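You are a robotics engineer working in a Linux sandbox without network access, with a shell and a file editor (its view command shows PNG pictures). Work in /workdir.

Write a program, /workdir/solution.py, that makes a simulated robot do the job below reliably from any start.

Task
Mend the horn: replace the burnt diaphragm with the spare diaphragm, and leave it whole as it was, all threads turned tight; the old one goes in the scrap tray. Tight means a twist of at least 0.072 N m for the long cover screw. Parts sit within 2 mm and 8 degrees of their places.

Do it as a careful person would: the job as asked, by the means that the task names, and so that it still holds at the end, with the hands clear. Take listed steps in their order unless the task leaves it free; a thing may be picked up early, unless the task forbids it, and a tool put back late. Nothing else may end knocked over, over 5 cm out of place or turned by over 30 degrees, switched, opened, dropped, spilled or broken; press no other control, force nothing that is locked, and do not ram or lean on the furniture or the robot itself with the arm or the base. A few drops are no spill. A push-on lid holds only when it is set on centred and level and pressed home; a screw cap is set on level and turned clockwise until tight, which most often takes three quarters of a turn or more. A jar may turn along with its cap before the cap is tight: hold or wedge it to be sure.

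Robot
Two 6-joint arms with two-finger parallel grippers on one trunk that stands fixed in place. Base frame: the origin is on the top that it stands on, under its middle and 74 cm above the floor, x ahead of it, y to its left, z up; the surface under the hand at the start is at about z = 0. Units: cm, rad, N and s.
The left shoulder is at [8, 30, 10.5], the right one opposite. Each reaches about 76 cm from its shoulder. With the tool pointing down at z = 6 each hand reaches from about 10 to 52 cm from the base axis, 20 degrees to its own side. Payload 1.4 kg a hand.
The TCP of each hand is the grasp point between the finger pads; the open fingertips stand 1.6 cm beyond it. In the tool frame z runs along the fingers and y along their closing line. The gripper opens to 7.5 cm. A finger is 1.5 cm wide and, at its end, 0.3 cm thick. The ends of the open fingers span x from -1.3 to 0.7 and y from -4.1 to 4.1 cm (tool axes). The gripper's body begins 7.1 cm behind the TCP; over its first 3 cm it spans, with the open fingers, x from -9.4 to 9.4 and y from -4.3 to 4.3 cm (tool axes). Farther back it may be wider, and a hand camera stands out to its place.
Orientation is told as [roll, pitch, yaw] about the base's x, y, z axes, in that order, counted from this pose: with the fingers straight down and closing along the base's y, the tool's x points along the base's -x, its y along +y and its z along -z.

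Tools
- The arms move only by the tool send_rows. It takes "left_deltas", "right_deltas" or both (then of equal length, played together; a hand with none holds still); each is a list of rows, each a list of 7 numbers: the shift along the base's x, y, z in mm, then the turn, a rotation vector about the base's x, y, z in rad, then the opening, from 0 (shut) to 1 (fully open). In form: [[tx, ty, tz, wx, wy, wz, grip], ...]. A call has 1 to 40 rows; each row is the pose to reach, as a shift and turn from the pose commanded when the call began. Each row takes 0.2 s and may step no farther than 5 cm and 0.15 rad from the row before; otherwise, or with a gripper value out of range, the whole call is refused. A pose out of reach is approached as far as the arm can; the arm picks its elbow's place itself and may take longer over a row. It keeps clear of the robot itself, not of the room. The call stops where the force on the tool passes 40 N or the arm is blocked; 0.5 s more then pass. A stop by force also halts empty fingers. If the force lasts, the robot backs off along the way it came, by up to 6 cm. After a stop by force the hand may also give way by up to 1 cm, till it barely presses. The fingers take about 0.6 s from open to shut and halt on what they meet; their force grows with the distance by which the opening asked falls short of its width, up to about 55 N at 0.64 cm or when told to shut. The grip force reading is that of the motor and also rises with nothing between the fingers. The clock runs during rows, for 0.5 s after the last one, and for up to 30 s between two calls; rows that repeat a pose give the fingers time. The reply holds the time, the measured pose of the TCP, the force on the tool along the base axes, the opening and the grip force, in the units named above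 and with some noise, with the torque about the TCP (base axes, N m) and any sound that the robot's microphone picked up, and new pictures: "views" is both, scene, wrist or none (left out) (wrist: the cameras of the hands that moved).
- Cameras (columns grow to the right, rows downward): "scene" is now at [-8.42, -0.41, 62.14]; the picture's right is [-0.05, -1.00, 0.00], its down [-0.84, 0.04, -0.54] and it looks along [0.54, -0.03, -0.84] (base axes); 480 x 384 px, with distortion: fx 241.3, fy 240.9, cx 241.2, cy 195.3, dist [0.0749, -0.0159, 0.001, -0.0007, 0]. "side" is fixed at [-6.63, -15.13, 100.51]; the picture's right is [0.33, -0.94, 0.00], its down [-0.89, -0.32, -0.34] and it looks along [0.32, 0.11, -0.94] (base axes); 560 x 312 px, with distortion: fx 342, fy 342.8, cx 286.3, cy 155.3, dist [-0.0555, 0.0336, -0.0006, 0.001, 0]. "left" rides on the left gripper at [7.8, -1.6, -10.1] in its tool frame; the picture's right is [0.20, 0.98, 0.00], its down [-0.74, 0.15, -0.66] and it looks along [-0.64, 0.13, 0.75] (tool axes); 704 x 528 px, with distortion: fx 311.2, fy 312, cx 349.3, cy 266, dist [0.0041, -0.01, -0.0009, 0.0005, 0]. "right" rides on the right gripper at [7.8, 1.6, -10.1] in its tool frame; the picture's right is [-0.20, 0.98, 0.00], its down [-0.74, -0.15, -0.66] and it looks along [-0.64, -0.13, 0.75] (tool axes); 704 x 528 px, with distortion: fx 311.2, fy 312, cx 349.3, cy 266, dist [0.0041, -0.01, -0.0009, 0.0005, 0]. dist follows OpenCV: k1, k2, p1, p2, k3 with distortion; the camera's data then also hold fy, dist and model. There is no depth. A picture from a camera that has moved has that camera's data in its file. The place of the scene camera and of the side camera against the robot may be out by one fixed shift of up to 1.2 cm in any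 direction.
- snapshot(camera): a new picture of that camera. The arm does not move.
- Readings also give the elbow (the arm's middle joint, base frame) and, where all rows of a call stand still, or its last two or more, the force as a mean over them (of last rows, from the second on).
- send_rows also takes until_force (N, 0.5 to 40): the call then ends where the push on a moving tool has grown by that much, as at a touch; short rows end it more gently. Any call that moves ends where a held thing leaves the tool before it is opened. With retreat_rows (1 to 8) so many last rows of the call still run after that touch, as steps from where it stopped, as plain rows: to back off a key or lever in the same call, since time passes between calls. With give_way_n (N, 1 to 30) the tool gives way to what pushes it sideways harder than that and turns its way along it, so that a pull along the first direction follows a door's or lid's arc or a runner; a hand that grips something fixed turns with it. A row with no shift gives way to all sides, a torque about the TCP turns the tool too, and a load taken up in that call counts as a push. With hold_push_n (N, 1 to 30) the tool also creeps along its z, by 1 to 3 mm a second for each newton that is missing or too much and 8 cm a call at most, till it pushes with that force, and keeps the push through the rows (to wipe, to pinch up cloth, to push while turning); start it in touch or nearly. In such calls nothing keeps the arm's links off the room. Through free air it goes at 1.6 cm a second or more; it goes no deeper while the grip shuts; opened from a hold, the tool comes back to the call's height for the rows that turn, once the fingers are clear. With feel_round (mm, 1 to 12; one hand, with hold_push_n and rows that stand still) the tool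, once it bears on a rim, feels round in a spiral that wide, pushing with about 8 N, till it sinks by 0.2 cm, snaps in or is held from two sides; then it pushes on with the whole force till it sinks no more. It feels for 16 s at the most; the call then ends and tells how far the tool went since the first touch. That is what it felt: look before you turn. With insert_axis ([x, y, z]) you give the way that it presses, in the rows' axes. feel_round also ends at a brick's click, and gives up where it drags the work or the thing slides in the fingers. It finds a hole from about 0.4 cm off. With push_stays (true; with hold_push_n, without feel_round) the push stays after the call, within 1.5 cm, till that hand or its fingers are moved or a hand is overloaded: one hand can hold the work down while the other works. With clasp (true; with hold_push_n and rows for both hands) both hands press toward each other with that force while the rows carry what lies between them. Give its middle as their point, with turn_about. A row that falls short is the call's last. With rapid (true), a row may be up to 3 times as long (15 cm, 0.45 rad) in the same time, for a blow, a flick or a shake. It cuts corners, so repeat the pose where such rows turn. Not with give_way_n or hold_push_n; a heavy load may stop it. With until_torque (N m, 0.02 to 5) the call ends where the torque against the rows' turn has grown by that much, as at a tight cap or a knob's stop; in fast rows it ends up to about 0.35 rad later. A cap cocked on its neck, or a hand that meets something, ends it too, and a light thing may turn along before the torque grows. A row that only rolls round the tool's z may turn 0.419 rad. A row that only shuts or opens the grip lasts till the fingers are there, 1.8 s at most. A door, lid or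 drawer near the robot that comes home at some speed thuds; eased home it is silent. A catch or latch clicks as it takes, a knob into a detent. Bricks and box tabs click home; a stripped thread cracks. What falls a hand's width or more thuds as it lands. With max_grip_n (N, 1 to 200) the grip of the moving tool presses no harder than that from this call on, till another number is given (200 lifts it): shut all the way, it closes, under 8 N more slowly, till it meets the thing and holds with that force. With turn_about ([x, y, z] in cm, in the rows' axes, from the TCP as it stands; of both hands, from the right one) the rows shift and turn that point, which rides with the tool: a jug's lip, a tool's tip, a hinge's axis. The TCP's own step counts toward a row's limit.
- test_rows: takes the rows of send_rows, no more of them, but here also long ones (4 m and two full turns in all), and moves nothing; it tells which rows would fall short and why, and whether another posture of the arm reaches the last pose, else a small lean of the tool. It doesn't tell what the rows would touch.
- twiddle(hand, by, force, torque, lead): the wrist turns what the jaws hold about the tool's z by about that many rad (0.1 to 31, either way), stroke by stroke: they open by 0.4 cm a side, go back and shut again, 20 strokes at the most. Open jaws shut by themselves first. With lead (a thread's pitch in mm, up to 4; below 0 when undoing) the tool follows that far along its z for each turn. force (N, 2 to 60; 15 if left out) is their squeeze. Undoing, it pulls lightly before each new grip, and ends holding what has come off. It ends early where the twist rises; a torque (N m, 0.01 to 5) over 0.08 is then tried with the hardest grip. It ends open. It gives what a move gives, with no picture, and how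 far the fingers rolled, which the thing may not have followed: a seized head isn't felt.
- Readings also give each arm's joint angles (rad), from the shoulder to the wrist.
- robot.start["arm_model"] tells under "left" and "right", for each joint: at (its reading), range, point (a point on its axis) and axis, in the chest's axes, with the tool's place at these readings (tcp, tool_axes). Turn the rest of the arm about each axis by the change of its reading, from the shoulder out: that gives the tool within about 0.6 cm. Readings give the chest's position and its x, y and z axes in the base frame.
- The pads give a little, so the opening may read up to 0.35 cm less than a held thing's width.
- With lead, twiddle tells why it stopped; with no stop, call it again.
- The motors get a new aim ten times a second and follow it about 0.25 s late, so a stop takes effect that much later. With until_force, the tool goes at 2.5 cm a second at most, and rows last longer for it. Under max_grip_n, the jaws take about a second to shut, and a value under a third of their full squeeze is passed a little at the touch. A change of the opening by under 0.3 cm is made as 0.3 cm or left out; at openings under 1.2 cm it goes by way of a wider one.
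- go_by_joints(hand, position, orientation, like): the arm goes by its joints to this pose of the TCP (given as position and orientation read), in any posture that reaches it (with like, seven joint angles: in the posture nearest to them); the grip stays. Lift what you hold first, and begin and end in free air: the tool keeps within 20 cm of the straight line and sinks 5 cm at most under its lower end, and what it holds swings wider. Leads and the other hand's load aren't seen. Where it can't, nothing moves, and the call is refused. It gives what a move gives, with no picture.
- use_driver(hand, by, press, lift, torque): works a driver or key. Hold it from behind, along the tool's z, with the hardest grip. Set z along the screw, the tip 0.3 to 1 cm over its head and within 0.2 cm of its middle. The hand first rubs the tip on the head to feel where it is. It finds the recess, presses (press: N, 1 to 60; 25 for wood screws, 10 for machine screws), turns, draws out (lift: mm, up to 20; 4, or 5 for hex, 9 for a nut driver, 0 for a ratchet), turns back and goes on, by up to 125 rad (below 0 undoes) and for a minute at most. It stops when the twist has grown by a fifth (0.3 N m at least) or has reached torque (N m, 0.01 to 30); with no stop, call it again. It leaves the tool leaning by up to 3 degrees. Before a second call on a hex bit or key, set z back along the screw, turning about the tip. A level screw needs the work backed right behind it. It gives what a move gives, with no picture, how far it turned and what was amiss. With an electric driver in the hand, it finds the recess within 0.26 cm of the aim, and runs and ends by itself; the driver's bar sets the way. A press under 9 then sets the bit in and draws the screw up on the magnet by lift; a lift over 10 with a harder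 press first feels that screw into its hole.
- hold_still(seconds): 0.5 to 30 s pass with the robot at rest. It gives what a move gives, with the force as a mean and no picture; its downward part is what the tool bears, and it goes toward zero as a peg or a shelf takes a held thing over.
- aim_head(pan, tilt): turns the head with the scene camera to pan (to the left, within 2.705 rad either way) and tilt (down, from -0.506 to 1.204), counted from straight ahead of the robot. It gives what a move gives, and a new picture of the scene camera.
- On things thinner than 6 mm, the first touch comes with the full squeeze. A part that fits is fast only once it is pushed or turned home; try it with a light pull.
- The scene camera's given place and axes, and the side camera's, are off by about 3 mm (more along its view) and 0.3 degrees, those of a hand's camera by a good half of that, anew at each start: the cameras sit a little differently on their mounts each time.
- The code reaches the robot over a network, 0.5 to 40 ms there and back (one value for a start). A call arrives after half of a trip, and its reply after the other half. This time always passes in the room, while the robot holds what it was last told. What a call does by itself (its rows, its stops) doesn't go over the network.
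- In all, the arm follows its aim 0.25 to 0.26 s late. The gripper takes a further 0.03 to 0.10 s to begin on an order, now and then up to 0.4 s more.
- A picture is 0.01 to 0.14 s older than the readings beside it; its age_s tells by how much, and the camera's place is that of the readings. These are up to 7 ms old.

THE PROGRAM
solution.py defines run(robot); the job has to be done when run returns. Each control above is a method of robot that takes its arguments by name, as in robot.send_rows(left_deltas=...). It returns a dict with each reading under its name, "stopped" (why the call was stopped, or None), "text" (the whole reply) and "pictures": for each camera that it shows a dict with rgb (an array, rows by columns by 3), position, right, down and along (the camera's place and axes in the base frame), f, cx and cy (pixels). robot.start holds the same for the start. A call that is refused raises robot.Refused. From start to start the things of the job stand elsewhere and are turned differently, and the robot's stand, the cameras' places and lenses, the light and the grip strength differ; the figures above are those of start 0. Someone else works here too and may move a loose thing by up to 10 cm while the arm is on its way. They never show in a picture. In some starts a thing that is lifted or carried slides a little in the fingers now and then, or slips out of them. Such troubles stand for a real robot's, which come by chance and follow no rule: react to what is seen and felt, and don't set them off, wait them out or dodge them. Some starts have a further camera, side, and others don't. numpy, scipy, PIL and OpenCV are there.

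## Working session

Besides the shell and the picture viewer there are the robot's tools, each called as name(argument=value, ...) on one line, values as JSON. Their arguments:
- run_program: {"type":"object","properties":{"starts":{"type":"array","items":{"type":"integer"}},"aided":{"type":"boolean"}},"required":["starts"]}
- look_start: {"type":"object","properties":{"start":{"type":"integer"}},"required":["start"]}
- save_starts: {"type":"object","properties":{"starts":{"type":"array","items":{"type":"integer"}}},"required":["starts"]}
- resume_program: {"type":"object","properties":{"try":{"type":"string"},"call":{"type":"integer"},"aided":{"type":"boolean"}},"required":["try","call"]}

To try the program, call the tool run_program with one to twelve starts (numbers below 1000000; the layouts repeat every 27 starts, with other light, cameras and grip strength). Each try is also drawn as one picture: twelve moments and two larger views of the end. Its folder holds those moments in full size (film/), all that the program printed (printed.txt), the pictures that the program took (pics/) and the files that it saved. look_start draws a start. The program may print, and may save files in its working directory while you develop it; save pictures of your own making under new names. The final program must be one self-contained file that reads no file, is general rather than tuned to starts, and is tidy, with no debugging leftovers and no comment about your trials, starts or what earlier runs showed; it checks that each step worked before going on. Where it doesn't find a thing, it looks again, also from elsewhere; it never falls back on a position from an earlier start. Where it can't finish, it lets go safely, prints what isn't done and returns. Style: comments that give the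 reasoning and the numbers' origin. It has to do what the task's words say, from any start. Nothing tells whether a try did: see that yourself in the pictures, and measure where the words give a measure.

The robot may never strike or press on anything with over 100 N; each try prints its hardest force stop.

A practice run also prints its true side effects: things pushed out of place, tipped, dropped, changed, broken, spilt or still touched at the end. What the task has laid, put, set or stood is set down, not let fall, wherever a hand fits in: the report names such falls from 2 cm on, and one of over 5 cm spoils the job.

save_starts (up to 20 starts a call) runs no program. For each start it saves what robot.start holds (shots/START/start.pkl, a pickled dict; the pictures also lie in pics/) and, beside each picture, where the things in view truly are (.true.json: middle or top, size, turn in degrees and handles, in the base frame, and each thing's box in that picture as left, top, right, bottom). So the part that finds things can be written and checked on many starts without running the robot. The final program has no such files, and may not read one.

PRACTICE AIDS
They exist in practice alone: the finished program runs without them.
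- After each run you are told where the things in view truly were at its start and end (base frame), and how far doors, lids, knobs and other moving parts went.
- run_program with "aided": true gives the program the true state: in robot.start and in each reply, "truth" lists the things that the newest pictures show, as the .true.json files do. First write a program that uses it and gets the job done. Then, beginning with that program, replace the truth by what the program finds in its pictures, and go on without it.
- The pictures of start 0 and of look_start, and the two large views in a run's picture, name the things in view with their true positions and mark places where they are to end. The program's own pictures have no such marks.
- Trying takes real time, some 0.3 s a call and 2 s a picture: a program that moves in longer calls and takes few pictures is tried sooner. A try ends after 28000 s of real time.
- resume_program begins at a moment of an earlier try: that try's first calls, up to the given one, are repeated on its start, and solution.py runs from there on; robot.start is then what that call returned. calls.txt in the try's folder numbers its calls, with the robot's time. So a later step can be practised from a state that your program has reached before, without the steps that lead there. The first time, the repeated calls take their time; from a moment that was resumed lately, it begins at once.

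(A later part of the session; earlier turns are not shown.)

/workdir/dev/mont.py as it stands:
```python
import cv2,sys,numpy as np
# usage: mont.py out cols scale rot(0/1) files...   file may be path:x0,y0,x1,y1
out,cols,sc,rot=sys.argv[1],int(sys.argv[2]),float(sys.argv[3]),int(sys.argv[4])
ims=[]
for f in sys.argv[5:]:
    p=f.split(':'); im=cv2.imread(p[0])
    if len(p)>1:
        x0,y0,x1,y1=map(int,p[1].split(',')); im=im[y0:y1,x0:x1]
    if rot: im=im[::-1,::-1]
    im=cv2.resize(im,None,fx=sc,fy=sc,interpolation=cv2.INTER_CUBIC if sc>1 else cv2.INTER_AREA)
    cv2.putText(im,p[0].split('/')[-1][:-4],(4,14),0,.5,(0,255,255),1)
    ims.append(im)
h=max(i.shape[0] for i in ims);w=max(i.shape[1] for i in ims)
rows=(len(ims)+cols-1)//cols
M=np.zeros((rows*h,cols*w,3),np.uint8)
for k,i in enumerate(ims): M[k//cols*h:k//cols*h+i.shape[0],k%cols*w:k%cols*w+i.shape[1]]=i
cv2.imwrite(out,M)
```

```bash
cd /workdir && cat src/c_arm.py src/d_models.py
```

```text
# ---------------------------------------------------------------- what is known of the arms and things

class GiveUp(Exception):
    """A step that can't be finished."""


class Belief:
    """One Kalman filter over the errors of both arms' readings and the poses of the things."""

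    def __init__(self):
        self.members, self.cov = [], np.zeros((0, 0))

    def join(self, member, spread):
        """Take in a member with independent errors of that spread; gives its place in the filter."""
        place = slice(len(self.cov), len(self.cov) + len(spread))
        self.cov = np.pad(self.cov, (0, len(spread)))
        self.members.append(member)
        self.loosen(place, spread)
        return place

    def loosen(self, place, spread):
        self.cov[place, place] += np.diag(np.square(spread))

    def update(self, G, doubt, step, doubt_after):
        """Take in a fit that moved the six numbers G @ errors by step and narrowed their doubt."""
        gain = self.cov @ G.T @ np.linalg.inv(doubt)
        self.cov -= gain @ (doubt - doubt_after) @ gain.T
        self.cov = (self.cov + self.cov.T) / 2
        change = gain @ step
        for member in self.members:
            member.correct(change[member.place])


def carried(A, B):
    """The matrix that turns a nudge of pose A into that of a pose B which rides on it."""
    D = inv(B) @ A
    R = D[:3, :3]
    return np.block([[R, np.cross(D[:3, 3], R.T).T], [np.zeros((3, 3)), R]])


class Thing:
    """A thing with its model. It stands in the room, or rides on a holder: a hand or another thing."""

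    def __init__(self, belief, name, solids):
        self.belief, self.name, self.solids = belief, name, solids
        self.holder, self.local = None, None
        self.place = belief.join(self, np.zeros(6))

    @property
    def pose(self):
        return self.local if self.holder is None else self.holder.pose @ self.local

    def correct(self, change):
        if self.local is not None:
            self.local = nudge(self.local, change)

    def slopes(self):
        """The nudge of its pose for each error in the filter."""
        G = np.zeros((6, len(self.belief.cov)))
        G[:, self.place] = np.eye(6)
        return G if self.holder is None else G + carried(self.holder.pose, self.pose) @ self.holder.slopes()

    def put(self, pose, spread, holder=None):
        """Forget what was known: it is at pose, within spread of where its holder has it."""
        self.holder, self.local = holder, pose if holder is None else inv(holder.pose) @ pose
        self.belief.cov[self.place], self.belief.cov[:, self.place] = 0, 0
        self.loosen(spread)

    def hand_to(self, holder):
        """From now on it rides on holder (None: it stands), from where it is believed to be."""
        pose, G = self.pose, self.slopes()
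        if holder is not None:
            G = G - carried(holder.pose, pose) @ holder.slopes()
        F = np.eye(len(self.belief.cov))
        F[self.place] = G
        self.belief.cov = F @ self.belief.cov @ F.T
        self.holder, self.local = holder, pose if holder is None else inv(holder.pose) @ pose

    def loosen(self, spread):
        self.belief.loosen(self.place, spread)


# ---------------------------------------------------------------- the arms

class Arm:
    """One arm: where its hand truly is, and how to get it to a pose in spite of its soft joints."""

    # A joint moves only once its aim leads it by about this much (measured in small steps).
    PLAY = np.array([4, 11, 11, 7, 4, 5]) * 1e-3
    # Stiffness in N cm / rad, from how far each joint gives under the driver's weight.
    STIFFNESS = np.array([80, 80, 80, 40, 10, 10]) * 100.
    COUNT = .0015       # a turn below this can't be told from none

    def __init__(self, robot, belief, side):
        self.robot, self.belief, self.side = robot, belief, side
        self.mirror = 1 if side == 'right' else -1
        model = robot.start['arm_model'][side]
        chest = frame(np.array(robot.start['chest axes']).T, robot.start['chest position'])
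        self.joints = [k for k, axis in enumerate(model['axis']) if any(axis)]
        self.zero, self.limits, points, axes = (np.array(model[k], float)[self.joints]
                                                for k in ('at', 'range', 'point', 'axis'))
        self.points = apply(chest, points)
        self.axes = axes @ chest[:3, :3].T / np.linalg.norm(axes, axis=1, keepdims=True)
        u, _, vt = np.linalg.svd(np.array(model['tool_axes'], float).T)
        self.home = chest @ frame(u @ vt, model['tcp'])
        # Each joint truly stands at its reading + an offset + a share of its travel + a give under load.
        self.errors = np.zeros(18)
        self.place = belief.join(self, np.r_[[.015, .025, .025, .045, .045, .045], [.02] * 6, [5e-5] * 6])
        self.forces = {}        # name: (point in the tool's axes, force of the hand on it in the base's axes)
        self.q = self.zero
        self.read(robot.start)
        self.opening, self.trim = min(1., self.width / 7.5), np.zeros(6)
        self.aim = self.q.copy()
        view = View(robot.start['pictures'][side])
        self.mount = fit_mount(view, inv(self.chain(self.q)[0]) @ view.pose, self.mirror, self.width)

    def read(self, reply):
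        # The joints read in steps of 0.1 degree; the pose, read to 0.1 mm and 1 mrad, refines them.
        q = np.array(reply[self.side + '_joint angles'])[self.joints]
        roll, pitch, yaw = reply[self.side + '_orientation']
        turn = rot(yaw * UP) @ rot([0, pitch, 0]) @ rot([roll, 0, 0]) @ np.diag([-1., 1., -1.])
        T, J = self.chain(q)
        weight = np.r_[[.006] * 3, [.0004] * 3] ** -2
        miss = gap(T, frame(turn, reply[self.side + '_position']))
        q = q + np.linalg.solve(J.T * weight @ J + np.eye(6) / .0006 ** 2, J.T * weight @ miss)
        # What the error model leaves out grows with the way travelled.
        self.belief.loosen(self.place, np.r_[.004 * np.sqrt(abs(q - self.q)), np.zeros(12)])
        self.q, self.width, self.reply = q, reply[self.side + '_gripper_width'], reply

    def correct(self, change):
        self.errors += change

    def chain(self, q):
        """The tool's pose at joint angles q, and its nudge for each joint's turn."""
        T, points, axes = np.eye(4), [], []
        for point, axis, turn in zip(self.points, self.axes, q - self.zero):
            points.append(apply(T, point))
            axes.append(T[:3, :3] @ axis)
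            R = rot(axis * turn)
            T = T @ frame(R, point - R @ point)
        T = T @ self.home
        return T, np.vstack([(np.cross(axes, T[:3, 3] - points) @ T[:3, :3]).T, (axes @ T[:3, :3]).T])

    def torques(self, q):
        if not self.forces:
            return np.zeros(6)
        T, J = self.chain(q)
        local = [(point, T[:3, :3].T @ force) for point, force in self.forces.values()]
        return J.T @ sum(np.r_[force, np.cross(point, force)] for point, force in local)

    def terms(self, q):
        return np.array([np.ones(6), q - self.zero, self.torques(q)])

    def truly(self, q):
        return self.chain(q + (self.errors.reshape(3, 6) * self.terms(q)).sum(0))

    @property
    def pose(self):
        return self.truly(self.q)[0]

    def slopes(self):
        G = np.zeros((6, len(self.belief.cov)))
        J = self.truly(self.q)[1]
        G[:, self.place] = np.hstack([J * term for term in self.terms(self.q)])
        return G

    def solve(self, goal, q=None):
        """The readings at which the hand truly is at goal, or None if it is out of reach."""
        q = self.q if q is None else q
        weight = np.r_[1, 1, 1, 20, 20, 20]
        for _ in range(30):
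            T, J = self.truly(q)
            miss, J = gap(T, goal) * weight, J * weight[:, None]
            if np.linalg.norm(miss) < .003:
                return q
            step = np.linalg.solve(J.T @ J + .05 * np.eye(6), J.T @ miss)
            # 0.05 rad short of the limits leaves room for the aim to lead the joint.
            q = np.clip(q + step / max(1, abs(step).max() / .5), self.limits[:, 0] + .05, self.limits[:, 1] - .05)
        return None

    def strain(self, q):
        return self.torques(q) / self.STIFFNESS

    def send(self, aims, free=True, **options):
        """Play rows through these joint aims, then learn from where the joints have come to rest."""
        for first in range(0, len(aims), 40):
            base, before, rows = self.chain(self.aim)[0], self.q, []
            for aim in aims[first:first + 40]:
                T = self.chain(aim)[0]
                rows.append([*(10 * (T[:3, 3] - base[:3, 3])), *rotvec(T[:3, :3] @ base[:3, :3].T), self.opening])
            self.read(self.robot.send_rows(**{self.side + '_deltas': np.array(rows).tolist()}, **options))
            self.aim = aim
            if self.reply['stopped']:
                return self.lose_aim()
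        if free:
            # A joint that moved trails its aim by the play, one that stuck by no more than that.
            moved, lead = self.q - before, self.lead()
            self.trim += lead - np.where(abs(moved) > 1.5 * self.COUNT, np.sign(moved) * self.PLAY,
                                         np.clip(lead, -self.PLAY, self.PLAY))
        return True

    def lose_aim(self):
        self.aim = self.q + self.trim + self.strain(self.q)
        return False

    def lead(self):
        return self.aim - self.q - self.trim - self.strain(self.q)

    def aims_along(self, route):
        """Joint aims that lead the joints through route, each ahead by the play in its direction."""
        aims, lead, last = [], np.clip(self.lead(), -self.PLAY, self.PLAY), self.q
        for q in route:
            moves = abs(q - last) > self.COUNT / 2
            lead, last = np.where(moves, np.sign(q - last) * self.PLAY, lead), np.where(moves, q, last)
            aims.append(last + lead + self.trim + self.strain(q))
        return aims

    def route(self, goals, pace=2.5):
        """Joint angles along straight lines through goals, pace cm apart; None if out of reach."""
        route, q, here = [], self.q, self.pose
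        for goal in goals:
            way = gap(here, goal)
            rows = int(max(np.linalg.norm(way[:3]) / pace, np.linalg.norm(way[3:]) / (.04 * pace))) + 1
            for k in range(1, rows + 1):
                q = self.solve(blend(here, goal, k / rows), q)
                if q is None:
                    return None
                route.append(q)
            here = goal
        return route

    def go(self, *goals, pace=2.5, free=True):
        route = self.route(goals, pace)
        if route is None:
            raise GiveUp(f'the {self.side} hand can not reach {goals[-1][:3, 3].round(1)}')
        return self.send(self.aims_along(route), free)

    def settle(self, goal, point=(0, 0, 0), within=(.07, .07, .12), turn=.012, tries=12):
        """Correct till a point (tool axes) is within those bounds (base axes) of its place at goal.

        Each joint that is moved lands a reading step or two off, and more if it has to turn back,
        so of all sets of joints the one is moved that promises the smallest miss.
        """
        scale = 1 / np.r_[within, [turn] * 3]
        for attempt in range(tries + 1):
            T, J = self.truly(self.q)
            turned = np.kron(np.eye(2), T[:3, :3]) * scale[:, None]
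            J = turned @ carried(T, T @ shift(*point)) @ J
            miss = turned @ gap(T @ shift(*point), goal @ shift(*point))
            if abs(miss).max() < 1 or attempt == tries:
                return abs(miss).max() < 1
            lead, options = self.lead(), []
            for chosen in list(itertools.product((0, 1), repeat=6))[1:]:
                A = J * chosen
                step = np.linalg.solve(A.T @ A + np.eye(6) / .03 ** 2, A.T @ miss)
                slack = abs(np.sign(step) * self.PLAY - lead)
                scatter = (A ** 2).sum(0) @ (.5 * self.COUNT + .06 * slack) ** 2
                options.append((np.sum((miss - A @ step) ** 2) + scatter, chosen, step))
            _, chosen, step = min(options)
            self.send([self.aim + chosen * (.85 * step + np.sign(step) * self.PLAY - lead)])

    def shake(self):
        """A dying wiggle that leaves every joint in the middle of its play."""
        aim = self.aim - np.clip(self.lead(), -self.PLAY, self.PLAY)
        self.send([aim + self.PLAY * k * (-1) ** round(8 * k) for k in np.arange(2, -.01, -.125)], free=False)
        self.trim += self.lead()

    def grip(self, width, **options):
        self.opening = float(np.clip(width / 7.5, 0, 1))
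        self.send([self.aim] * 3, free=False, **options)

    def view(self):
        view = View(self.robot.snapshot(camera=self.side)['pictures'][self.side])
        hide_gripper(view, self.mount, self.mirror, self.width)
        view.pose = self.pose @ self.mount
        return view


# ---------------------------------------------------------------- models
# Sizes were measured from pictures taken all round each thing.

# The horn: origin on the table under its axis, x toward the far screw, red dot toward -y.
PLATE = 7.8
BOLTS = [4.1 * np.array([np.cos(a), np.sin(a)]) for a in np.radians([0, 120, -120])]
HORN = [Box('black', 6, 8, (0, .4), trim=1, step=.5),
        Drum('black', 4.8, (0, 1.6), edges=''), Drum('black', 3., (0, 4.8), edges=''),
        Drum('steel', 5.02, (4.8, 5.4)), Drum('black', 5.2, (5.4, 7)), Drum('steel', 5., (7, PLATE)),
        Drum('red', .4, (PLATE, PLATE + .01), (0, -4.4), edges='t', step=.15)]

# The cover: origin in the middle of its lower rim.
COVER = [Drum('blue', 3.93, (0, 2.38)), Drum('blue', 1.95, (2.2, 3.9)),
         *[Drum('blue', .68, (0, 2.5), at) for at in BOLTS],
         *[Drum('chrome', .42, (2.5, 2.82), at, edges='') for at in BOLTS]]

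# The driver: origin at its tip, z up the shaft, the bar's green end toward +y.
def driver_model(p):
    return [Box('green', p['half'], p['half'], (p['body0'], p['top']), fillet=p['corner']),
            Box('black', p['padx'], p['pady'], (p['pad0'], p['pad1']), step=.2),
            Drum('black', p['nose'], (p['nose0'], p['body0']), edges='s', step=.15),
            Drum('black', p['chuck'], (8.6, p['nose0']), edges=''),
            Box('green', .4, (0, 3), (10., 10.8), step=0), Box('red', .4, (-3, 0), (10., 10.8), step=0),
            Drum('chrome', .28, (0, 8.6), edges='')]
DRIVER_P = dict(half=2.09, top=22., body0=11.22, corner=.6, padx=2.11, pady=1.3, pad0=12.66, pad1=19.09, nose=1.43, nose0=9.6, chuck=1.)
DRIVER = driver_model(DRIVER_P)
# The tool block: origin on the table under its middle, x along it.
def block_model(p):
    return [Box('wood', p['x'], p['y'], (p['z0'], p['z1']), fillet=p['r'], step=.5)]
BLOCK_P = dict(x=9.5, y=3.5, z0=0., z1=7., r=0.)
BLOCK = block_model(BLOCK_P)
```

```bash
cd /workdir && cat dev/lib.py dev/exj.py dev/build.py solution.py; cat runs/011_start0/calls.txt; cat runs/011_start0/printed.txt
```

```text
import sys,glob,pickle,time,os,json
sys.path.insert(0,'/workdir/dev')
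for _f in sorted(glob.glob('/workdir/src/[a-h]_*.py')): exec(compile(open(_f).read(),_f,'exec'))
np.set_printoptions(suppress=True,precision=2,linewidth=190)
def draw(v,Fs,sc=2,pad=25,flip=True):
    im=cv2.resize(np.clip(v.rgb[:,:,::-1]*np.where(v.hidden,.7,1.25)[...,None],0,255).astype(np.uint8),None,fx=sc,fy=sc,interpolation=cv2.INTER_CUBIC)
    al=[]
    for F in (Fs if isinstance(Fs,list) else [Fs]):
        if not hasattr(F,'points'): continue
        uv=v.pixel(apply(F.pose,F.points)); al.append(uv)
        for p,g in zip(uv,F.good): cv2.circle(im,tuple(np.round(((p+.5)*sc-.5)*16).astype(int)),14,(0,255,0) if g else (0,0,255),-1,cv2.LINE_AA,4)
    if al:
        uv=np.vstack(al); lo=np.maximum((uv.min(0)-pad)*sc,0).astype(int); hi=((uv.max(0)+pad)*sc).astype(int)
        if (hi>lo+4).all() and lo[0]<im.shape[1] and lo[1]<im.shape[0]: im=im[lo[1]:hi[1],lo[0]:hi[0]]
    return np.ascontiguousarray(im[::-1,::-1] if flip else im)
def sheet(ims,path,cols=4,size=480,labels=None):
    rows=(len(ims)+cols-1)//cols; M=np.zeros((rows*size,cols*size,3),np.uint8)
    for k,i in enumerate(ims):
        s=size/max(i.shape[:2]); i=cv2.resize(i,None,fx=s,fy=s,interpolation=cv2.INTER_AREA if s<1 else cv2.INTER_CUBIC)[:size,:size].copy()
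        if labels: cv2.putText(i,str(labels[k]),(3,14),0,.5,(0,255,255),1)
        M[k//cols*size:k//cols*size+i.shape[0],k%cols*size:k%cols*size+i.shape[1]]=i
    cv2.imwrite(path,M)
def cov(t,r): return np.diag(np.r_[[t]*3,[r]*3]**2)
def calib(V,Ts,fn,p0,sig,rounds=5,others=None,doubts=None):
    """bundle adjust model parameters; Ts = first guesses of the model in each camera"""
    from scipy.spatial import cKDTree
    names=list(p0); p=dict(p0); G=list(Ts); others=others or [()]*len(V); doubts=doubts or [cov(.5,.05)]*len(V)
    for it in range(rounds):
        F=[Fit(v,fn(p),g,d,o,start=None if it==0 else T) for v,T,g,o,d in zip(V,Ts,G,others,doubts)]; Ts=[f.pose for f in F]
        s=np.array([sig.get(n,sig['*']) for n in names]); H=np.diag(1/s**2); b=np.array([p0[n]-p[n] for n in names])/s**2
        for v,T,g,o,d in zip(V,Ts,G,others,doubts):
            E=Edges(v,fn(p),T,o)
            if len(E.points)<12: continue
            reach=[7,5,4,3,2.5,2.5,2.5,2.5][min(it,7)]
            aims,tr=match(v,E.pixels,E.normals,E.weights,reach); px,J=pixel_slopes(v,T,E.points,E.normals); r=((aims-px)*E.normals).sum(1)
            w=tr/(1+(3*r/reach)**2)**2/.5**2; A=[]
            base=np.vstack([x.outline(inv(T)[:3,3]) for x in fn(p)])
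            for n in names:
                q=dict(p); q[n]+=.01; rows=np.vstack([x.outline(inv(T)[:3,3]) for x in fn(q)])
                if len(rows)!=len(base): q[n]-=.02; rows=np.vstack([x.outline(inv(T)[:3,3]) for x in fn(q)])
                i=cKDTree(base[:,:3]).query(E.points)[1] if len(rows)==len(base) else cKDTree(rows[:,:3]).query(E.points)[1]
                dd=rows[i,:3]-E.points; dd-=rows[i,3:]*(dd*rows[i,3:]).sum(1)[:,None]
                A.append((J[:,:3]*dd).sum(1)/(q[n]-p[n]))
            A=np.array(A).T; K=np.linalg.inv(d); Hp=np.linalg.inv(J.T*w@J+K); B=A.T*w@J
            H+=A.T*w@A-B@Hp@B.T; b+=A.T@(w*r)-B@Hp@(J.T@(w*r)+K@gap(T,g))
        for n,x in zip(names,np.linalg.solve(H,b)): p[n]+=x
        print(it,{n:round(float(p[n]),2) for n in names},[round(float(f.share),2) for f in F])
    print('sd',dict(zip(names,np.sqrt(np.diag(np.linalg.inv(H))).round(3).tolist())))
    return p,[Fit(v,fn(p),g,d,o,start=T) for v,T,g,o,d in zip(V,Ts,G,others,doubts)]
class Fake:
    def __init__(s,start): s.start=start
def truth(L,name): return [t for t in L.get('truth',[]) if t['name'].startswith(name)]
def show_truth(L,*names):
    for t in L.get('truth',[]):
        if any(n in t['name'] for n in names): print('   T',{k:v for k,v in t.items() if k not in('box','moves','shut_open','size')})
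def brief(o,side='right'): print('REPLY',' | '.join(l for l in o['text'].split('\n') if not l.startswith(('left_' if side=='right' else 'right_','chest','head',side+'_elbow',side+' joints'))))
from lib import *
class Rec:
    """robot proxy that logs replies with pictures"""
    def __init__(s,r): s.r=r; s.start=r.start; s.Refused=r.Refused; s.log=[]; s.last=r.start; s.n=0
    def __getattr__(s,k):
        if k.startswith('__') or k=='r': raise AttributeError(k)
        f=getattr(s.r,k)
        def g(**kw):
            o=f(**kw); s.last={**s.last,**o}; s.n+=1
            if o.get('stopped'): print('STOPPED',k,o['stopped'])
            return o
        return g
def finger_hulls(w):
    out=[]
    for s in (1,-1):
        out.append(np.array([[.7,s*w/2,2],[.7,s*(w/2+.3),2],[-.8,s*w/2,1.8],[-.8,s*(w/2+.3),1.8],[.7,s*w/2,-7],[.7,s*(w/2+2.5),-7],[.7,s*(w/2+2.5),-5],[-8.5,s*w/2,-6],[-8.5,s*(w/2+2.5),-7]]))
    out.append(np.array(list(itertools.product((-9.4,1),(-4.4,4.4),(-7,-12)))))
    return out
class J:
    def __init__(s,robot,state=None):
        s.robot=Rec(robot); s.pics=[]; s.k=0
        if state:
            s.__dict__.update(pickle.load(open(state,'rb')))
            for a in s.arms.values(): a.robot=s.robot
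            return
        s.B=Belief(); s.arms={h:Arm(s.robot,s.B,h) for h in ('left','right')}; s.things={}
    def thing(s,name,solids,pose,spread,holder=None):
        t=s.things[name]=Thing(s.B,name,solids); t.put(pose,spread,holder); return t
    def save(s,name):
        for a in s.arms.values(): a.robot=None
        pickle.dump(dict(B=s.B,arms=s.arms,things=s.things),open(name,'wb')); print('saved',name,'t',s.robot.last['t'],'calls',s.robot.n)
        for a in s.arms.values(): a.robot=s.robot
    def see(s,a,*names,need=.5):
        v=a.view(); Fs=[]; o=[b for b in s.arms.values() if b is not a][0]
        m=np.zeros(v.hidden.shape,np.uint8)
        for P in finger_hulls(o.width):
            C=apply(inv(v.pose)@o.pose,P)
            if C[:,2].min()>3: cv2.fillConvexPoly(m,cv2.convexHull(v.pixel(C).round().astype(np.int32)),1)
        v.hidden|=cv2.dilate(m,np.ones((9,9)))>0
        for n in names:
            t=s.things[n]; cam=inv(a.pose@a.mount); G=t.slopes()-carried(a.pose,t.pose)@a.slopes(); D=G@s.B.cov@G.T+cov(.02,.002)
            guess=cam@t.pose; F=Fit(v,t.solids,guess,D,[(x.solids,cam@x.pose) for x in s.things.values() if x is not t and x.local is not None])
            print(' see',s.k,a.side,n,'share %.2f n %d'%(F.share,F.count),'step',gap(guess,F.pose)*[10,10,10,57,57,57],'sd',np.sqrt(np.diag(D))*[10,10,10,57,57,57])
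            if F.share>need: s.B.update(G,D,gap(guess,F.pose),F.doubt)
            Fs.append(F)
        cv2.imwrite('fit%02d.png'%s.k,draw(v,Fs,sc=1.5,pad=60))
        cam=inv(a.pose@a.mount)
        pickle.dump(dict(rgb=v.rgb.astype(np.uint8),pic={k:x for k,x in s.robot.last['pictures'][a.side].items() if k!='rgb'},hidden=v.hidden,cam=inv(cam),poses={n:cam@t.pose for n,t in s.things.items() if t.local is not None},truth=s.robot.last.get('truth'),side=a.side,width=a.width,mount=a.mount),open('view%02d.pkl'%s.k,'wb'))
        s.k+=1; return Fs
    def where(s,a,tag='',goal=None):
        L=s.robot.last; e='' if goal is None else 'miss %s'%(np.r_[10*(a.pose[:3,3]-goal[:3,3]),57*rotvec(a.pose[:3,:3]@goal[:3,:3].T)])
        print(tag,a.side,'t',L['t'],'n',s.robot.n,a.pose[:3,3],e,'lead',(a.lead()*1e3).round(),'trim',(a.trim*1e3).round(),'F',L[a.side+'_ft_force'],'w',a.width)
def load_view(f):
    d=pickle.load(open(f,'rb')); v=View({**d['pic'],'rgb':d['rgb']}); v.hidden=d['hidden']; v.d=d; return v
import glob,sys
def text(parts='abcdefgh'):
    return ''.join(open(f).read() for f in sorted(glob.glob('/workdir/src/[%s]_*.py'%parts)))
if __name__=='__main__':
    open('/workdir/solution.py','w').write(text())
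import sys; sys.path.insert(0,'/workdir/dev')
from exj import *
def run(robot):
    j=J(robot); R,L=j.arms['right'],j.arms['left']; S=robot.start
    h=truth(S,'speaker horn')[0]['centre']; d=truth(S,'electric cross screwdriver shaft')[0]['pivot']; b=truth(S,'tool block')[0]
    horn=j.thing('horn',HORN,upright([h[0],h[1],0]),[.05,.05,.02,.002,.002,.005])
    cover=j.thing('cover',COVER,horn.pose@shift(z=PLATE),[.03,.03,.02,.003,.003,.01],horn)
    blk=j.thing('block',BLOCK,upright([*b['centre'][:2],0],np.radians(b['yaw'])),[.5,.5,.02,.002,.002,.05])
    drv=j.thing('driver',DRIVER,upright(d,np.radians(b['yaw'])),[.1,.1,.05,.02,.02,.05],blk)
    H=horn.pose[:3,3]; t45=np.radians(45)
    for a in (R,L): a.shake(); j.where(a,'shake')
    R.go(hand_pose([31,-22,16],.5,.3)); j.where(R); j.see(R,'horn','cover')
    R.go(hand_pose(H+[-2.2,-3.3,27],.5,t45)); R.shake(); j.where(R,'empty'); o=j.robot.hold_still(seconds=3); brief(o)
    print('q',R.q*1000,'aim-q',(R.aim-R.q)*1000)
    R.go(hand_pose(H+[-7,-6,18],.5,t45*.8)); j.see(R,'horn','cover')
    yaw=yaw_of(drv.pose); u=np.array([np.cos(yaw),np.sin(yaw),0]); D=drv.pose[:3,3]
    R.go(hand_pose(D-9*u+[0,8,17],yaw-.7,t45)); j.see(R,'block','driver')
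    R.go(hand_pose(D-9*u+[0,0,15],yaw,t45*.9)); j.see(R,'block','driver')
    hold=hand_pose([.7,0,16.4],0,t45)
    R.go(drv.pose@shift(x=-4)@hold); j.see(R,'block','driver')
    R.go(drv.pose@hold,pace=1); j.where(R,'at',drv.pose@hold); j.see(R,'block','driver')
    print(R.settle(drv.pose@hold)); j.where(R,'settled',drv.pose@hold)
    R.grip(0); j.where(R,'gripped'); drv.hand_to(R); drv.loosen([.15,.15,.05,.01,.01,.02]); j.see(R,'driver','block')
    show_truth(j.robot.last,'electric','block')
    base=upright(drv.pose[:3,3],yaw_of(drv.pose)); com=apply(drv.local,[0,0,15.5])
    for k,z in enumerate((.3,.6,1.5,3,5,7,8.5)):
        R.forces['weight']=(com,UP*4.5*min(1,(k+1)/2))
        g=base@shift(z=z)@inv(drv.local); R.go(g,pace=1); j.where(R,'lift',g); print('   tip',drv.pose[:3,3],np.degrees(rotvec(drv.pose[:3,:3])))
    j.see(R,'driver'); show_truth(j.robot.last,'electric','block')
    R.go(shift(z=4.5)@R.pose); R.go(hand_pose(H+[-8,-15,29],.2,t45),hand_pose(H+[-2.2,-3.3,29],.5,t45),hand_pose(H+[-2.2,-3.3,28],.5,t45)); R.shake(); j.where(R,'loaded'); o=j.robot.hold_still(seconds=3); brief(o)
    print('q',R.q*1000,'aim-q',(R.aim-R.q)*1000,'torques',R.torques(R.q))
    j.see(R,'driver')
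    def tip(): 
        t=truth(j.robot.last,'electric cross screwdriver shaft')
        print('TIP',drv.pose[:3,3],drv.pose[:3,2]*57,'truth',t and (t[0]['pivot'],np.array(t[0]['axis'])*57),'horn',horn.pose[:3,3])
    tip()
    for az,r in ((-1.7,14),(-1.15,14),(-.6,14)):
        L.go(hand_pose(H+[-r*np.cos(az),-r*np.sin(az),16.5],az,t45)); j.see(L,'horn','cover','driver'); tip()
    j.save('s1.pkl')
1 4.0 s send_rows
2 8.0 s send_rows
3 9.8 s send_rows
4 9.8 s snapshot
5 12.0 s send_rows
6 15.9 s send_rows
7 19.4 s hold_still
8 21.0 s send_rows
9 21.0 s snapshot
10 24.7 s send_rows
11 24.7 s snapshot
12 27.1 s send_rows
13 27.1 s snapshot
14 28.4 s send_rows
15 28.4 s snapshot
16 29.8 s send_rows
17 29.9 s snapshot
18 30.7 s send_rows
19 32.2 s send_rows
20 32.2 s snapshot
21 33.1 s send_rows
22 33.8 s send_rows
23 34.5 s send_rows
24 35.5 s send_rows
25 36.6 s send_rows
26 37.5 s send_rows
27 38.5 s send_rows
28 38.5 s snapshot
29 39.5 s send_rows
30 43.5 s send_rows
31 47.4 s send_rows
32 50.9 s hold_still
33 51.0 s snapshot
34 55.4 s send_rows
35 55.4 s snapshot
36 57.4 s send_rows
37 57.4 s snapshot
38 59.3 s send_rows
39 59.3 s snapshot
shake right t 4.0 n 1 [ 39.74 -29.51  11.64]  lead [0. 0. 0. 0. 0. 0.] trim [ 0. -3. -5. -2.  0.  2.] F [-2.0, -1.2, 0.2] w 7.51
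shake left t 8.0 n 2 [39.77 29.49 11.23]  lead [0. 0. 0. 0. 0. 0.] trim [-1. -5.  5. -2. -2. -1.] F [2.4, 0.4, 0.4] w 7.51
 right t 9.8 n 3 [ 30.98 -21.86  15.97]  lead [  4. -11.  11.  -7.  -4.  -5.] trim [ -7.   2. -11.   6.  -6.  -9.] F [3.9, 0.8, 3.5] w 7.51
 see 0 right horn share 0.98 n 179 step [ 7.72 10.26  7.61  1.85 -1.97 -0.84] sd [21.35 16.78 15.88  2.65  3.35  2.75]
 see 0 right cover share 0.80 n 56 step [-0.27  0.35 -0.15 -0.07 -0.02 -0.02] sd [0.5  0.49 0.5  0.27 0.26 0.61]
empty right t 15.9 n 6 [ 35.69 -13.54  27.26]  lead [0. 0. 0. 0. 0. 0.] trim [ 2.  1. -1. -2.  1.  2.] F [-1.2, -0.1, -1.6] w 7.51
REPLY t: 19.4 | right_position: [35.43, -12.92, 27.94] | right_orientation: [0.036, -0.832, 0.478] | right_ft_force: [-0.1, -0.1, -1.0] | right_mean force: [-0.87, -0.57, -1.53] | right_ft_torque: [0.01, 0.0, 0.01] | right_gripper_width: 7.51 | right_finger_force: 0.1 | right_joint angles: [0.518, -0.209, 0.0, 1.569, 0.948, 1.564, 0.028]
q [ 518.8  -209.81 1568.55  949.36 1564.56   27.66] aim-q [ 2.23  1.15 -0.67 -1.85  0.89  2.14]
 see 1 right horn share 0.99 n 186 step [ 1.51  1.74  2.72  0.2  -0.07 -0.22] sd [2.97 2.33 3.   0.38 0.5  0.41]
 see 1 right cover share 0.81 n 91 step [ 0.15 -0.03  0.16  0.01  0.03 -0.08] sd [0.43 0.41 0.42 0.23 0.23 0.43]
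 see 2 right block share 0.98 n 120 step [ -4.37 -10.19  -1.58  -0.45   0.64  -0.22] sd [5.2  7.37 3.05 0.8  0.56 2.96]
 see 2 right driver share 0.97 n 203 step [ 0.49 -0.03  0.1  -0.89  0.3  -0.23] sd [1.08 1.09 0.64 1.18 1.15 2.86]
 see 3 right block share 0.99 n 105 step [-0.39 -0.48  0.72 -0.76  0.04  0.79] sd [1.6  3.67 1.7  0.38 0.33 0.68]
 see 3 right driver share 0.94 n 171 step [ 0.75 -0.67 -0.51  0.01  0.11  0.22] sd [0.8  0.78 0.46 0.36 0.34 0.38]
 see 4 right block share 0.47 n 25 step [-1.06  0.79 -1.74  0.03  0.24 -0.09] sd [1.25 0.68 1.55 0.22 0.3  0.19]
 see 4 right driver share 0.94 n 170 step [ 1.13  1.77  1.13 -0.13 -0.06  0.  ] sd [1.34 0.7  1.39 0.19 0.35 0.33]
at right t 29.8 n 16 [ 43.73 -43.99  17.14] miss [-0.86 -0.03  1.57  0.01 -0.19  0.06] lead [  4.  11. -11.  -7.   4.   5.] trim [ 1. -1. -4. -2.  4.  0.] F [-3.2, 0.2, -1.4] w 7.51
 see 5 right block share 1.00 n 33 step [ 0.41  0.36  0.97 -0.03 -0.12  0.05] sd [0.99 0.64 1.06 0.22 0.24 0.19]
 see 5 right driver share 0.93 n 167 step [-0.08 -0.34 -0.63 -0.08 -0.12  0.07] sd [0.88 0.39 0.43 0.15 0.26 0.28]
True
settled right t 30.7 n 18 [ 43.86 -43.97  17.04] miss [0.56 0.12 0.75 0.22 0.04 0.03] lead [  2.  11. -11.  -7.  -4.   4.] trim [ 1. -3.  0. -3.  2.  0.] F [-2.3, 0.3, -2.0] w 7.51
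gripped right t 32.2 n 19 [ 43.97 -44.    17.14]  lead [  2.  11. -11.  -1.  -4.   3.] trim [ 1. -3.  0. -3.  2.  0.] F [-1.5, -0.5, 0.0] w 4.16
 see 6 right driver share 0.98 n 105 step [-0.03 -0.04  0.04 -0.06 -0.07 -0.46] sd [1.6  1.53 0.59 0.59 0.61 1.16]
 see 6 right block share 1.00 n 30 step [ 0.05  0.23  0.32 -0.06 -0.02  0.05] sd [0.6  0.36 0.36 0.21 0.19 0.16]
   T {'name': 'electric cross screwdriver', 'centre': [43.6, -43.1, 15.9], 'yaw': -14.0, 'tilt': 1, 'foot_top_z': [9.2, 22.6]}
   T {'name': 'electric cross screwdriver shaft', 'centre': [43.5, -43.2, 5.5], 'axis': [0.01, 0.01, 1.0], 'pivot': [43.4, -43.2, 0.6], 'now': 0.1}
   T {'name': 'tool block', 'centre': [47.6, -44.2, 3.5], 'yaw': -13.0, 'tilt': 0, 'foot_top_z': [0.0, 7.0]}
   T {'name': 'screw block', 'centre': [26.8, 6.0, 1.3], 'yaw': -90.0, 'tilt': 0, 'foot_top_z': [0.0, 2.6]}
lift right t 33.1 n 21 [ 43.81 -44.3   17.3 ] miss [ 0.09  0.12 -1.28 -0.23  0.23 -0.02] lead [ -4. -11. -11.   7.  -4.   5.] trim [-2. -5. -2. -2. -4.  0.] F [2.7, -1.1, -3.2] w 4.16
   tip [ 42.88 -44.16   0.73] [ -0.25   0.21 -13.9 ]
lift right t 33.8 n 22 [ 43.76 -44.3   18.2 ] miss [-0.44  0.08  4.76 -0.19 -0.34 -0.03] lead [ -4. -11. -11.   7.  -4.   5.] trim [ -2.   1.   7. -11.  -5.   0.] F [3.3, -1.1, -3.3] w 4.16
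   tip [ 42.99 -44.15   1.63] [ -0.15  -0.37 -13.91]
lift right t 34.5 n 23 [ 43.72 -44.37  18.83] miss [-0.86 -0.57  2.03  0.05 -0.21 -0.2 ] lead [ -4.  11. -11.   7.  -3.   3.] trim [  1.   6.   9. -14.  -5.   0.] F [-4.0, 2.1, -6.5] w 4.16
   tip [ 42.91 -44.14   2.26] [  0.07  -0.21 -14.08]
lift right t 35.5 n 24 [ 43.92 -44.25  19.91] miss [ 1.13  0.62 -2.1   0.1   0.18  0.14] lead [  4.  11. -11.   7.   4.  -5.] trim [ -1.   0.   8. -11.  -4.   0.] F [-3.2, 1.9, -5.6] w 4.16
   tip [ 43.   -44.01   3.35] [  0.08   0.19 -13.74]
lift right t 36.6 n 25 [ 43.75 -44.36  22.22] miss [-0.55 -0.5   1.   -0.1  -0.15 -0.04] lead [ -4.  11. -11.   7.   4.  -4.] trim [  0.   4.   7. -10.  -4.   0.] F [-2.1, 1.6, -6.4] w 4.16
   tip [ 42.92 -44.18   5.66] [ -0.08  -0.16 -13.92]
lift right t 37.5 n 26 [ 43.73 -44.22  23.96] miss [-0.71  0.92 -1.68  0.21  0.31  0.13] lead [  3.  11. -11.   7.   4.   5.] trim [  0.   3.   4. -14.  -3.   1.] F [-3.5, 1.2, -6.5] w 4.16
   tip [ 42.77 -43.95   7.4 ] [  0.17   0.34 -13.75]
lift right t 38.5 n 27 [ 43.71 -44.2   25.65] miss [-0.95  1.1   0.3   0.11  0.23  0.01] lead [  2.  11. -11.   7.   4.   3.] trim [  0.   3.   8. -22.  -4.   1.] F [-3.4, 1.1, -6.1] w 4.16
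   tip [ 42.77 -43.96   9.09] [  0.09   0.25 -13.87]
 see 7 right driver share 0.99 n 107 step [ 0.14 -0.02 -0.01  0.04 -0.04  0.12] sd [0.98 0.37 0.29 0.19 0.41 0.4 ]
   T {'name': 'electric cross screwdriver', 'centre': [43.2, -43.3, 24.2], 'yaw': -13.0, 'tilt': 1, 'foot_top_z': [17.4, 31.0]}
   T {'name': 'electric cross screwdriver shaft', 'centre': [43.0, -43.1, 13.8], 'axis': [0.01, -0.02, 1.0], 'pivot': [43.0, -43.0, 8.9], 'now': 0.1}
   T {'name': 'tool block', 'centre': [47.5, -44.2, 3.5], 'yaw': -13.0, 'tilt': 0, 'foot_top_z': [0.0, 7.0]}
   T {'name': 'screw block', 'centre': [26.8, 6.0, 1.3], 'yaw': -90.0, 'tilt': 0, 'foot_top_z': [0.0, 2.6]}
loaded right t 47.4 n 31 [ 35.24 -13.16  27.87]  lead [0. 0. 0. 0. 0. 0.] trim [ -5.   0.  14. -30.  -4.  -3.] F [1.1, 1.2, 0.0] w 4.16
REPLY t: 50.9 | right_position: [35.01, -12.48, 28.5] | right_orientation: [0.031, -0.813, 0.496] | right_ft_force: [1.5, 1.1, -1.3] | right_mean force: [0.87, 1.12, -0.92] | right_ft_torque: [0.0, 0.03, -0.04] | right_gripper_width: 4.16 | right_finger_force: 54.9 | right_joint angles: [0.541, -0.187, 0.0, 1.513, 1.0, 1.571, 0.031]
q [ 539.54 -187.15 1513.47 1000.02 1571.53   30.58] aim-q [ -5.46 -17.12  -6.61 -45.26  -4.28  -2.58] torques [  -0.   -139.6  -161.7   -61.28   -0.51    0.54]
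 see 8 right driver share 0.96 n 104 step [ 0.21 -0.   -0.    0.02 -0.08  0.07] sd [0.86 0.3  0.26 0.16 0.36 0.3 ]
TIP [ 34.32 -13.74  11.32] [ 0.49  0.47 57.  ] truth ([34.0, -13.8, 11.2], array([ 0.57,  1.14, 57.  ])) horn [37.77 -9.99  0.  ]
 see 9 left horn share 0.99 n 214 step [-1.6  -4.73  0.77 -0.21  1.31  2.07] sd [21.56 16.07 17.7   2.73  3.74  2.44]
 see 9 left cover share 0.70 n 83 step [-0.1   0.12  0.34 -0.22 -0.06  0.03] sd [0.41 0.49 0.46 0.34 0.24 0.38]
 see 9 left driver share 0.88 n 67 step [-5.04  1.65 -2.08 -0.    0.35  0.53] sd [3.22 2.12 4.18 0.32 0.84 0.51]
TIP [ 33.79 -13.82  11.14] [ 0.86  0.71 56.99] truth ([34.0, -13.8, 11.2], array([ 0.57,  1.14, 57.  ])) horn [37.76 -9.99  0.  ]
 see 10 left horn share 0.98 n 202 step [ 2.43 -0.22  2.44 -0.32  0.34  1.05] sd [5.65 4.75 8.13 0.83 1.03 0.78]
 see 10 left cover share 0.58 n 65 step [ 0.04  0.04  0.3  -0.06 -0.01 -0.05] sd [0.4  0.46 0.39 0.24 0.22 0.36]
 see 10 left driver share 0.96 n 45 step [ 0.57 -0.11 -0.24  0.06  0.02  0.08] sd [1.16 1.3  0.55 0.28 0.35 0.39]
TIP [ 33.82 -13.77  11.13] [ 0.83  0.7  56.99] truth ([34.0, -13.8, 11.2], array([ 0.57,  1.14, 57.  ])) horn [37.76 -9.99  0.  ]
 see 11 left horn share 0.98 n 211 step [-0.21  0.39  0.82  0.29  0.07 -0.27] sd [2.35 1.92 1.39 0.34 0.4  0.48]
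 see 11 left cover share 0.42 n 49 step [ 0.02 -0.08 -0.03 -0.04  0.01  0.01] sd [0.38 0.37 0.35 0.21 0.21 0.34]
 see 11 left driver share 1.00 n 20 step [ 0.15  0.32  0.39 -0.05  0.04  0.04] sd [0.84 1.03 0.52 0.26 0.31 0.34]
TIP [ 33.84 -13.71  11.15] [ 0.88  0.72 56.99] truth ([34.0, -13.8, 11.2], array([ 0.57,  1.14, 57.  ])) horn [37.76 -9.99 -0.  ]
saved s1.pkl t 59.3 calls 39
```

```bash
cd /workdir && ls runs/011_start0 runs/011_start0/pics && python3 dev/mont.py v/a.png 2 1.3 180 runs/011_start0/pics/*left.png && cat shots/0/pics/000_scene.true.json 2>/dev/null | head -c 5000; ls shots/0 shots/0/pics
```

```text
runs/011_start0:
calls.txt
film
film.png
fit00.png
fit01.png
fit02.png
fit03.png
fit04.png
fit05.png
fit06.png
fit07.png
fit08.png
fit09.png
fit10.png
fit11.png
pics
printed.txt
s1.pkl
solution.py
view00.pkl
view01.pkl
view02.pkl
view03.pkl
view04.pkl
view05.pkl
view06.pkl
view07.pkl
view08.pkl
view09.pkl
view10.pkl
view11.pkl

runs/011_start0/pics:
000_left.json
000_left.png
000_right.json
000_right.png
000_scene.json
000_scene.png
000_side.json
000_side.png
005_right.json
005_right.png
012_right.json
012_right.png
014_right.json
014_right.png
017_right.json
017_right.png
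019_right.json
019_right.png
021_right.json
021_right.png
025_right.json
025_right.png
034_right.json
034_right.png
041_right.json
041_right.png
043_left.json
043_left.png
046_left.json
046_left.png
048_left.json
048_left.png
{"time_s": 0.0, "things": [{"name": "spare diaphragm", "centre": [18.2, -11.6, 0.8], "size": [7.0, 5.4, 1.6], "yaw": 173.0, "tilt": 0, "foot_top_z": [0.0, 1.6], "box": [266, 220, 287, 245]}, {"name": "blue driver cover", "centre": [38.2, -10.0, 9.8], "size": [8.6, 8.7, 4.0], "yaw": -90.0, "tilt": 0, "foot_top_z": [7.8, 11.8], "box": [251, 142, 282, 170]}, {"name": "scrap", "top": [38.8, 18.0, 0.4], "size": [12.4, 12.4], "yaw": -90.0}, {"name": "way bar (green end pushed in: it drives in; red: o", "centre": [43.6, -42.7, 10.8], "moves": "slides", "axis": [-0.23, -0.97, 0.01], "now": -0.5, "shut_open": [-0.5, 0.5], "box": [366, 130, 374, 135]}, {"name": "electric cross screwdriver", "centre": [43.6, -43.1, 15.9], "size": [4.2, 4.2, 13.4], "yaw": -13.0, "tilt": 1, "foot_top_z": [9.2, 22.6], "box": [372, 99, 388, 138]}, {"name": "electric cross screwdriver shaft", "centre": [43.5, -43.2, 5.5], "moves": "turns", "axis": [0.01, 0.01, 1.0], "pivot": [43.4, -43.2, 0.6], "now": 0.1, "shut_open": [0.0, 360.0]}, {"name": "scrap tray", "centre": [38.8, 18.0, 1.5], "size": [13.0, 13.0, 3.0], "yaw": -90.0, "tilt": 0, "foot_top_z": [0.0, 3.0], "box": [147, 154, 196, 194]}, {"name": "pink packing pad", "centre": [28.3, -28.0, 0.4], "size": [8.0, 8.0, 0.8], "yaw": -90.0, "tilt": 0, "foot_top_z": [0.0, 0.8], "box": [311, 186, 345, 211]}, {"name": "tool block", "centre": [47.6, -44.2, 3.5], "size": [19.0, 7.0, 7.0], "yaw": -13.0, "tilt": 0, "foot_top_z": [0.0, 7.0], "box": [349, 112, 380, 172]}, {"name": "cross screwdriver", "centre": [51.6, -45.1, 10.1], "size": [3.2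, 2.8, 19.0], "yaw": -13.0, "tilt": 1, "foot_top_z": [0.6, 19.6], "box": [368, 86, 392, 125]}, {"name": "spirit bottle", "centre": [23.3, -38.0, 4.1], "size": [3.4, 3.4, 8.2], "yaw": -91.0, "tilt": 0, "foot_top_z": [0.0, 8.2], "box": [360, 198, 372, 217]}, {"name": "speaker horn", "centre": [37.8, -10.0, 4.2], "size": [16.0, 12.0, 8.3], "yaw": -90.0, "tilt": 0, "foot_top_z": [0.0, 8.3], "box": [237, 150, 291, 192]}, {"name": "leaflet", "centre": [58.5, -14.1, 13.3], "size": [42.0, 19.3, 26.5], "yaw": -89.0, "tilt": 0, "foot_top_z": [0.0, 26.5], "box": [201, 39, 340, 152]}, {"name": "screw block", "centre": [26.8, 6.0, 1.3], "size": [9.6, 4.0, 2.6], "yaw": -90.0, "tilt": 0, "foot_top_z": [0.0, 2.6], "box": [194, 197, 229, 215]}]}shots/0:
pics
start.pkl

shots/0/pics:
000_left.json
000_left.png
000_left.true.json
000_right.json
000_right.png
000_right.true.json
000_scene.json
000_scene.png
000_scene.true.json
000_side.json
000_side.png
000_side.true.json
```

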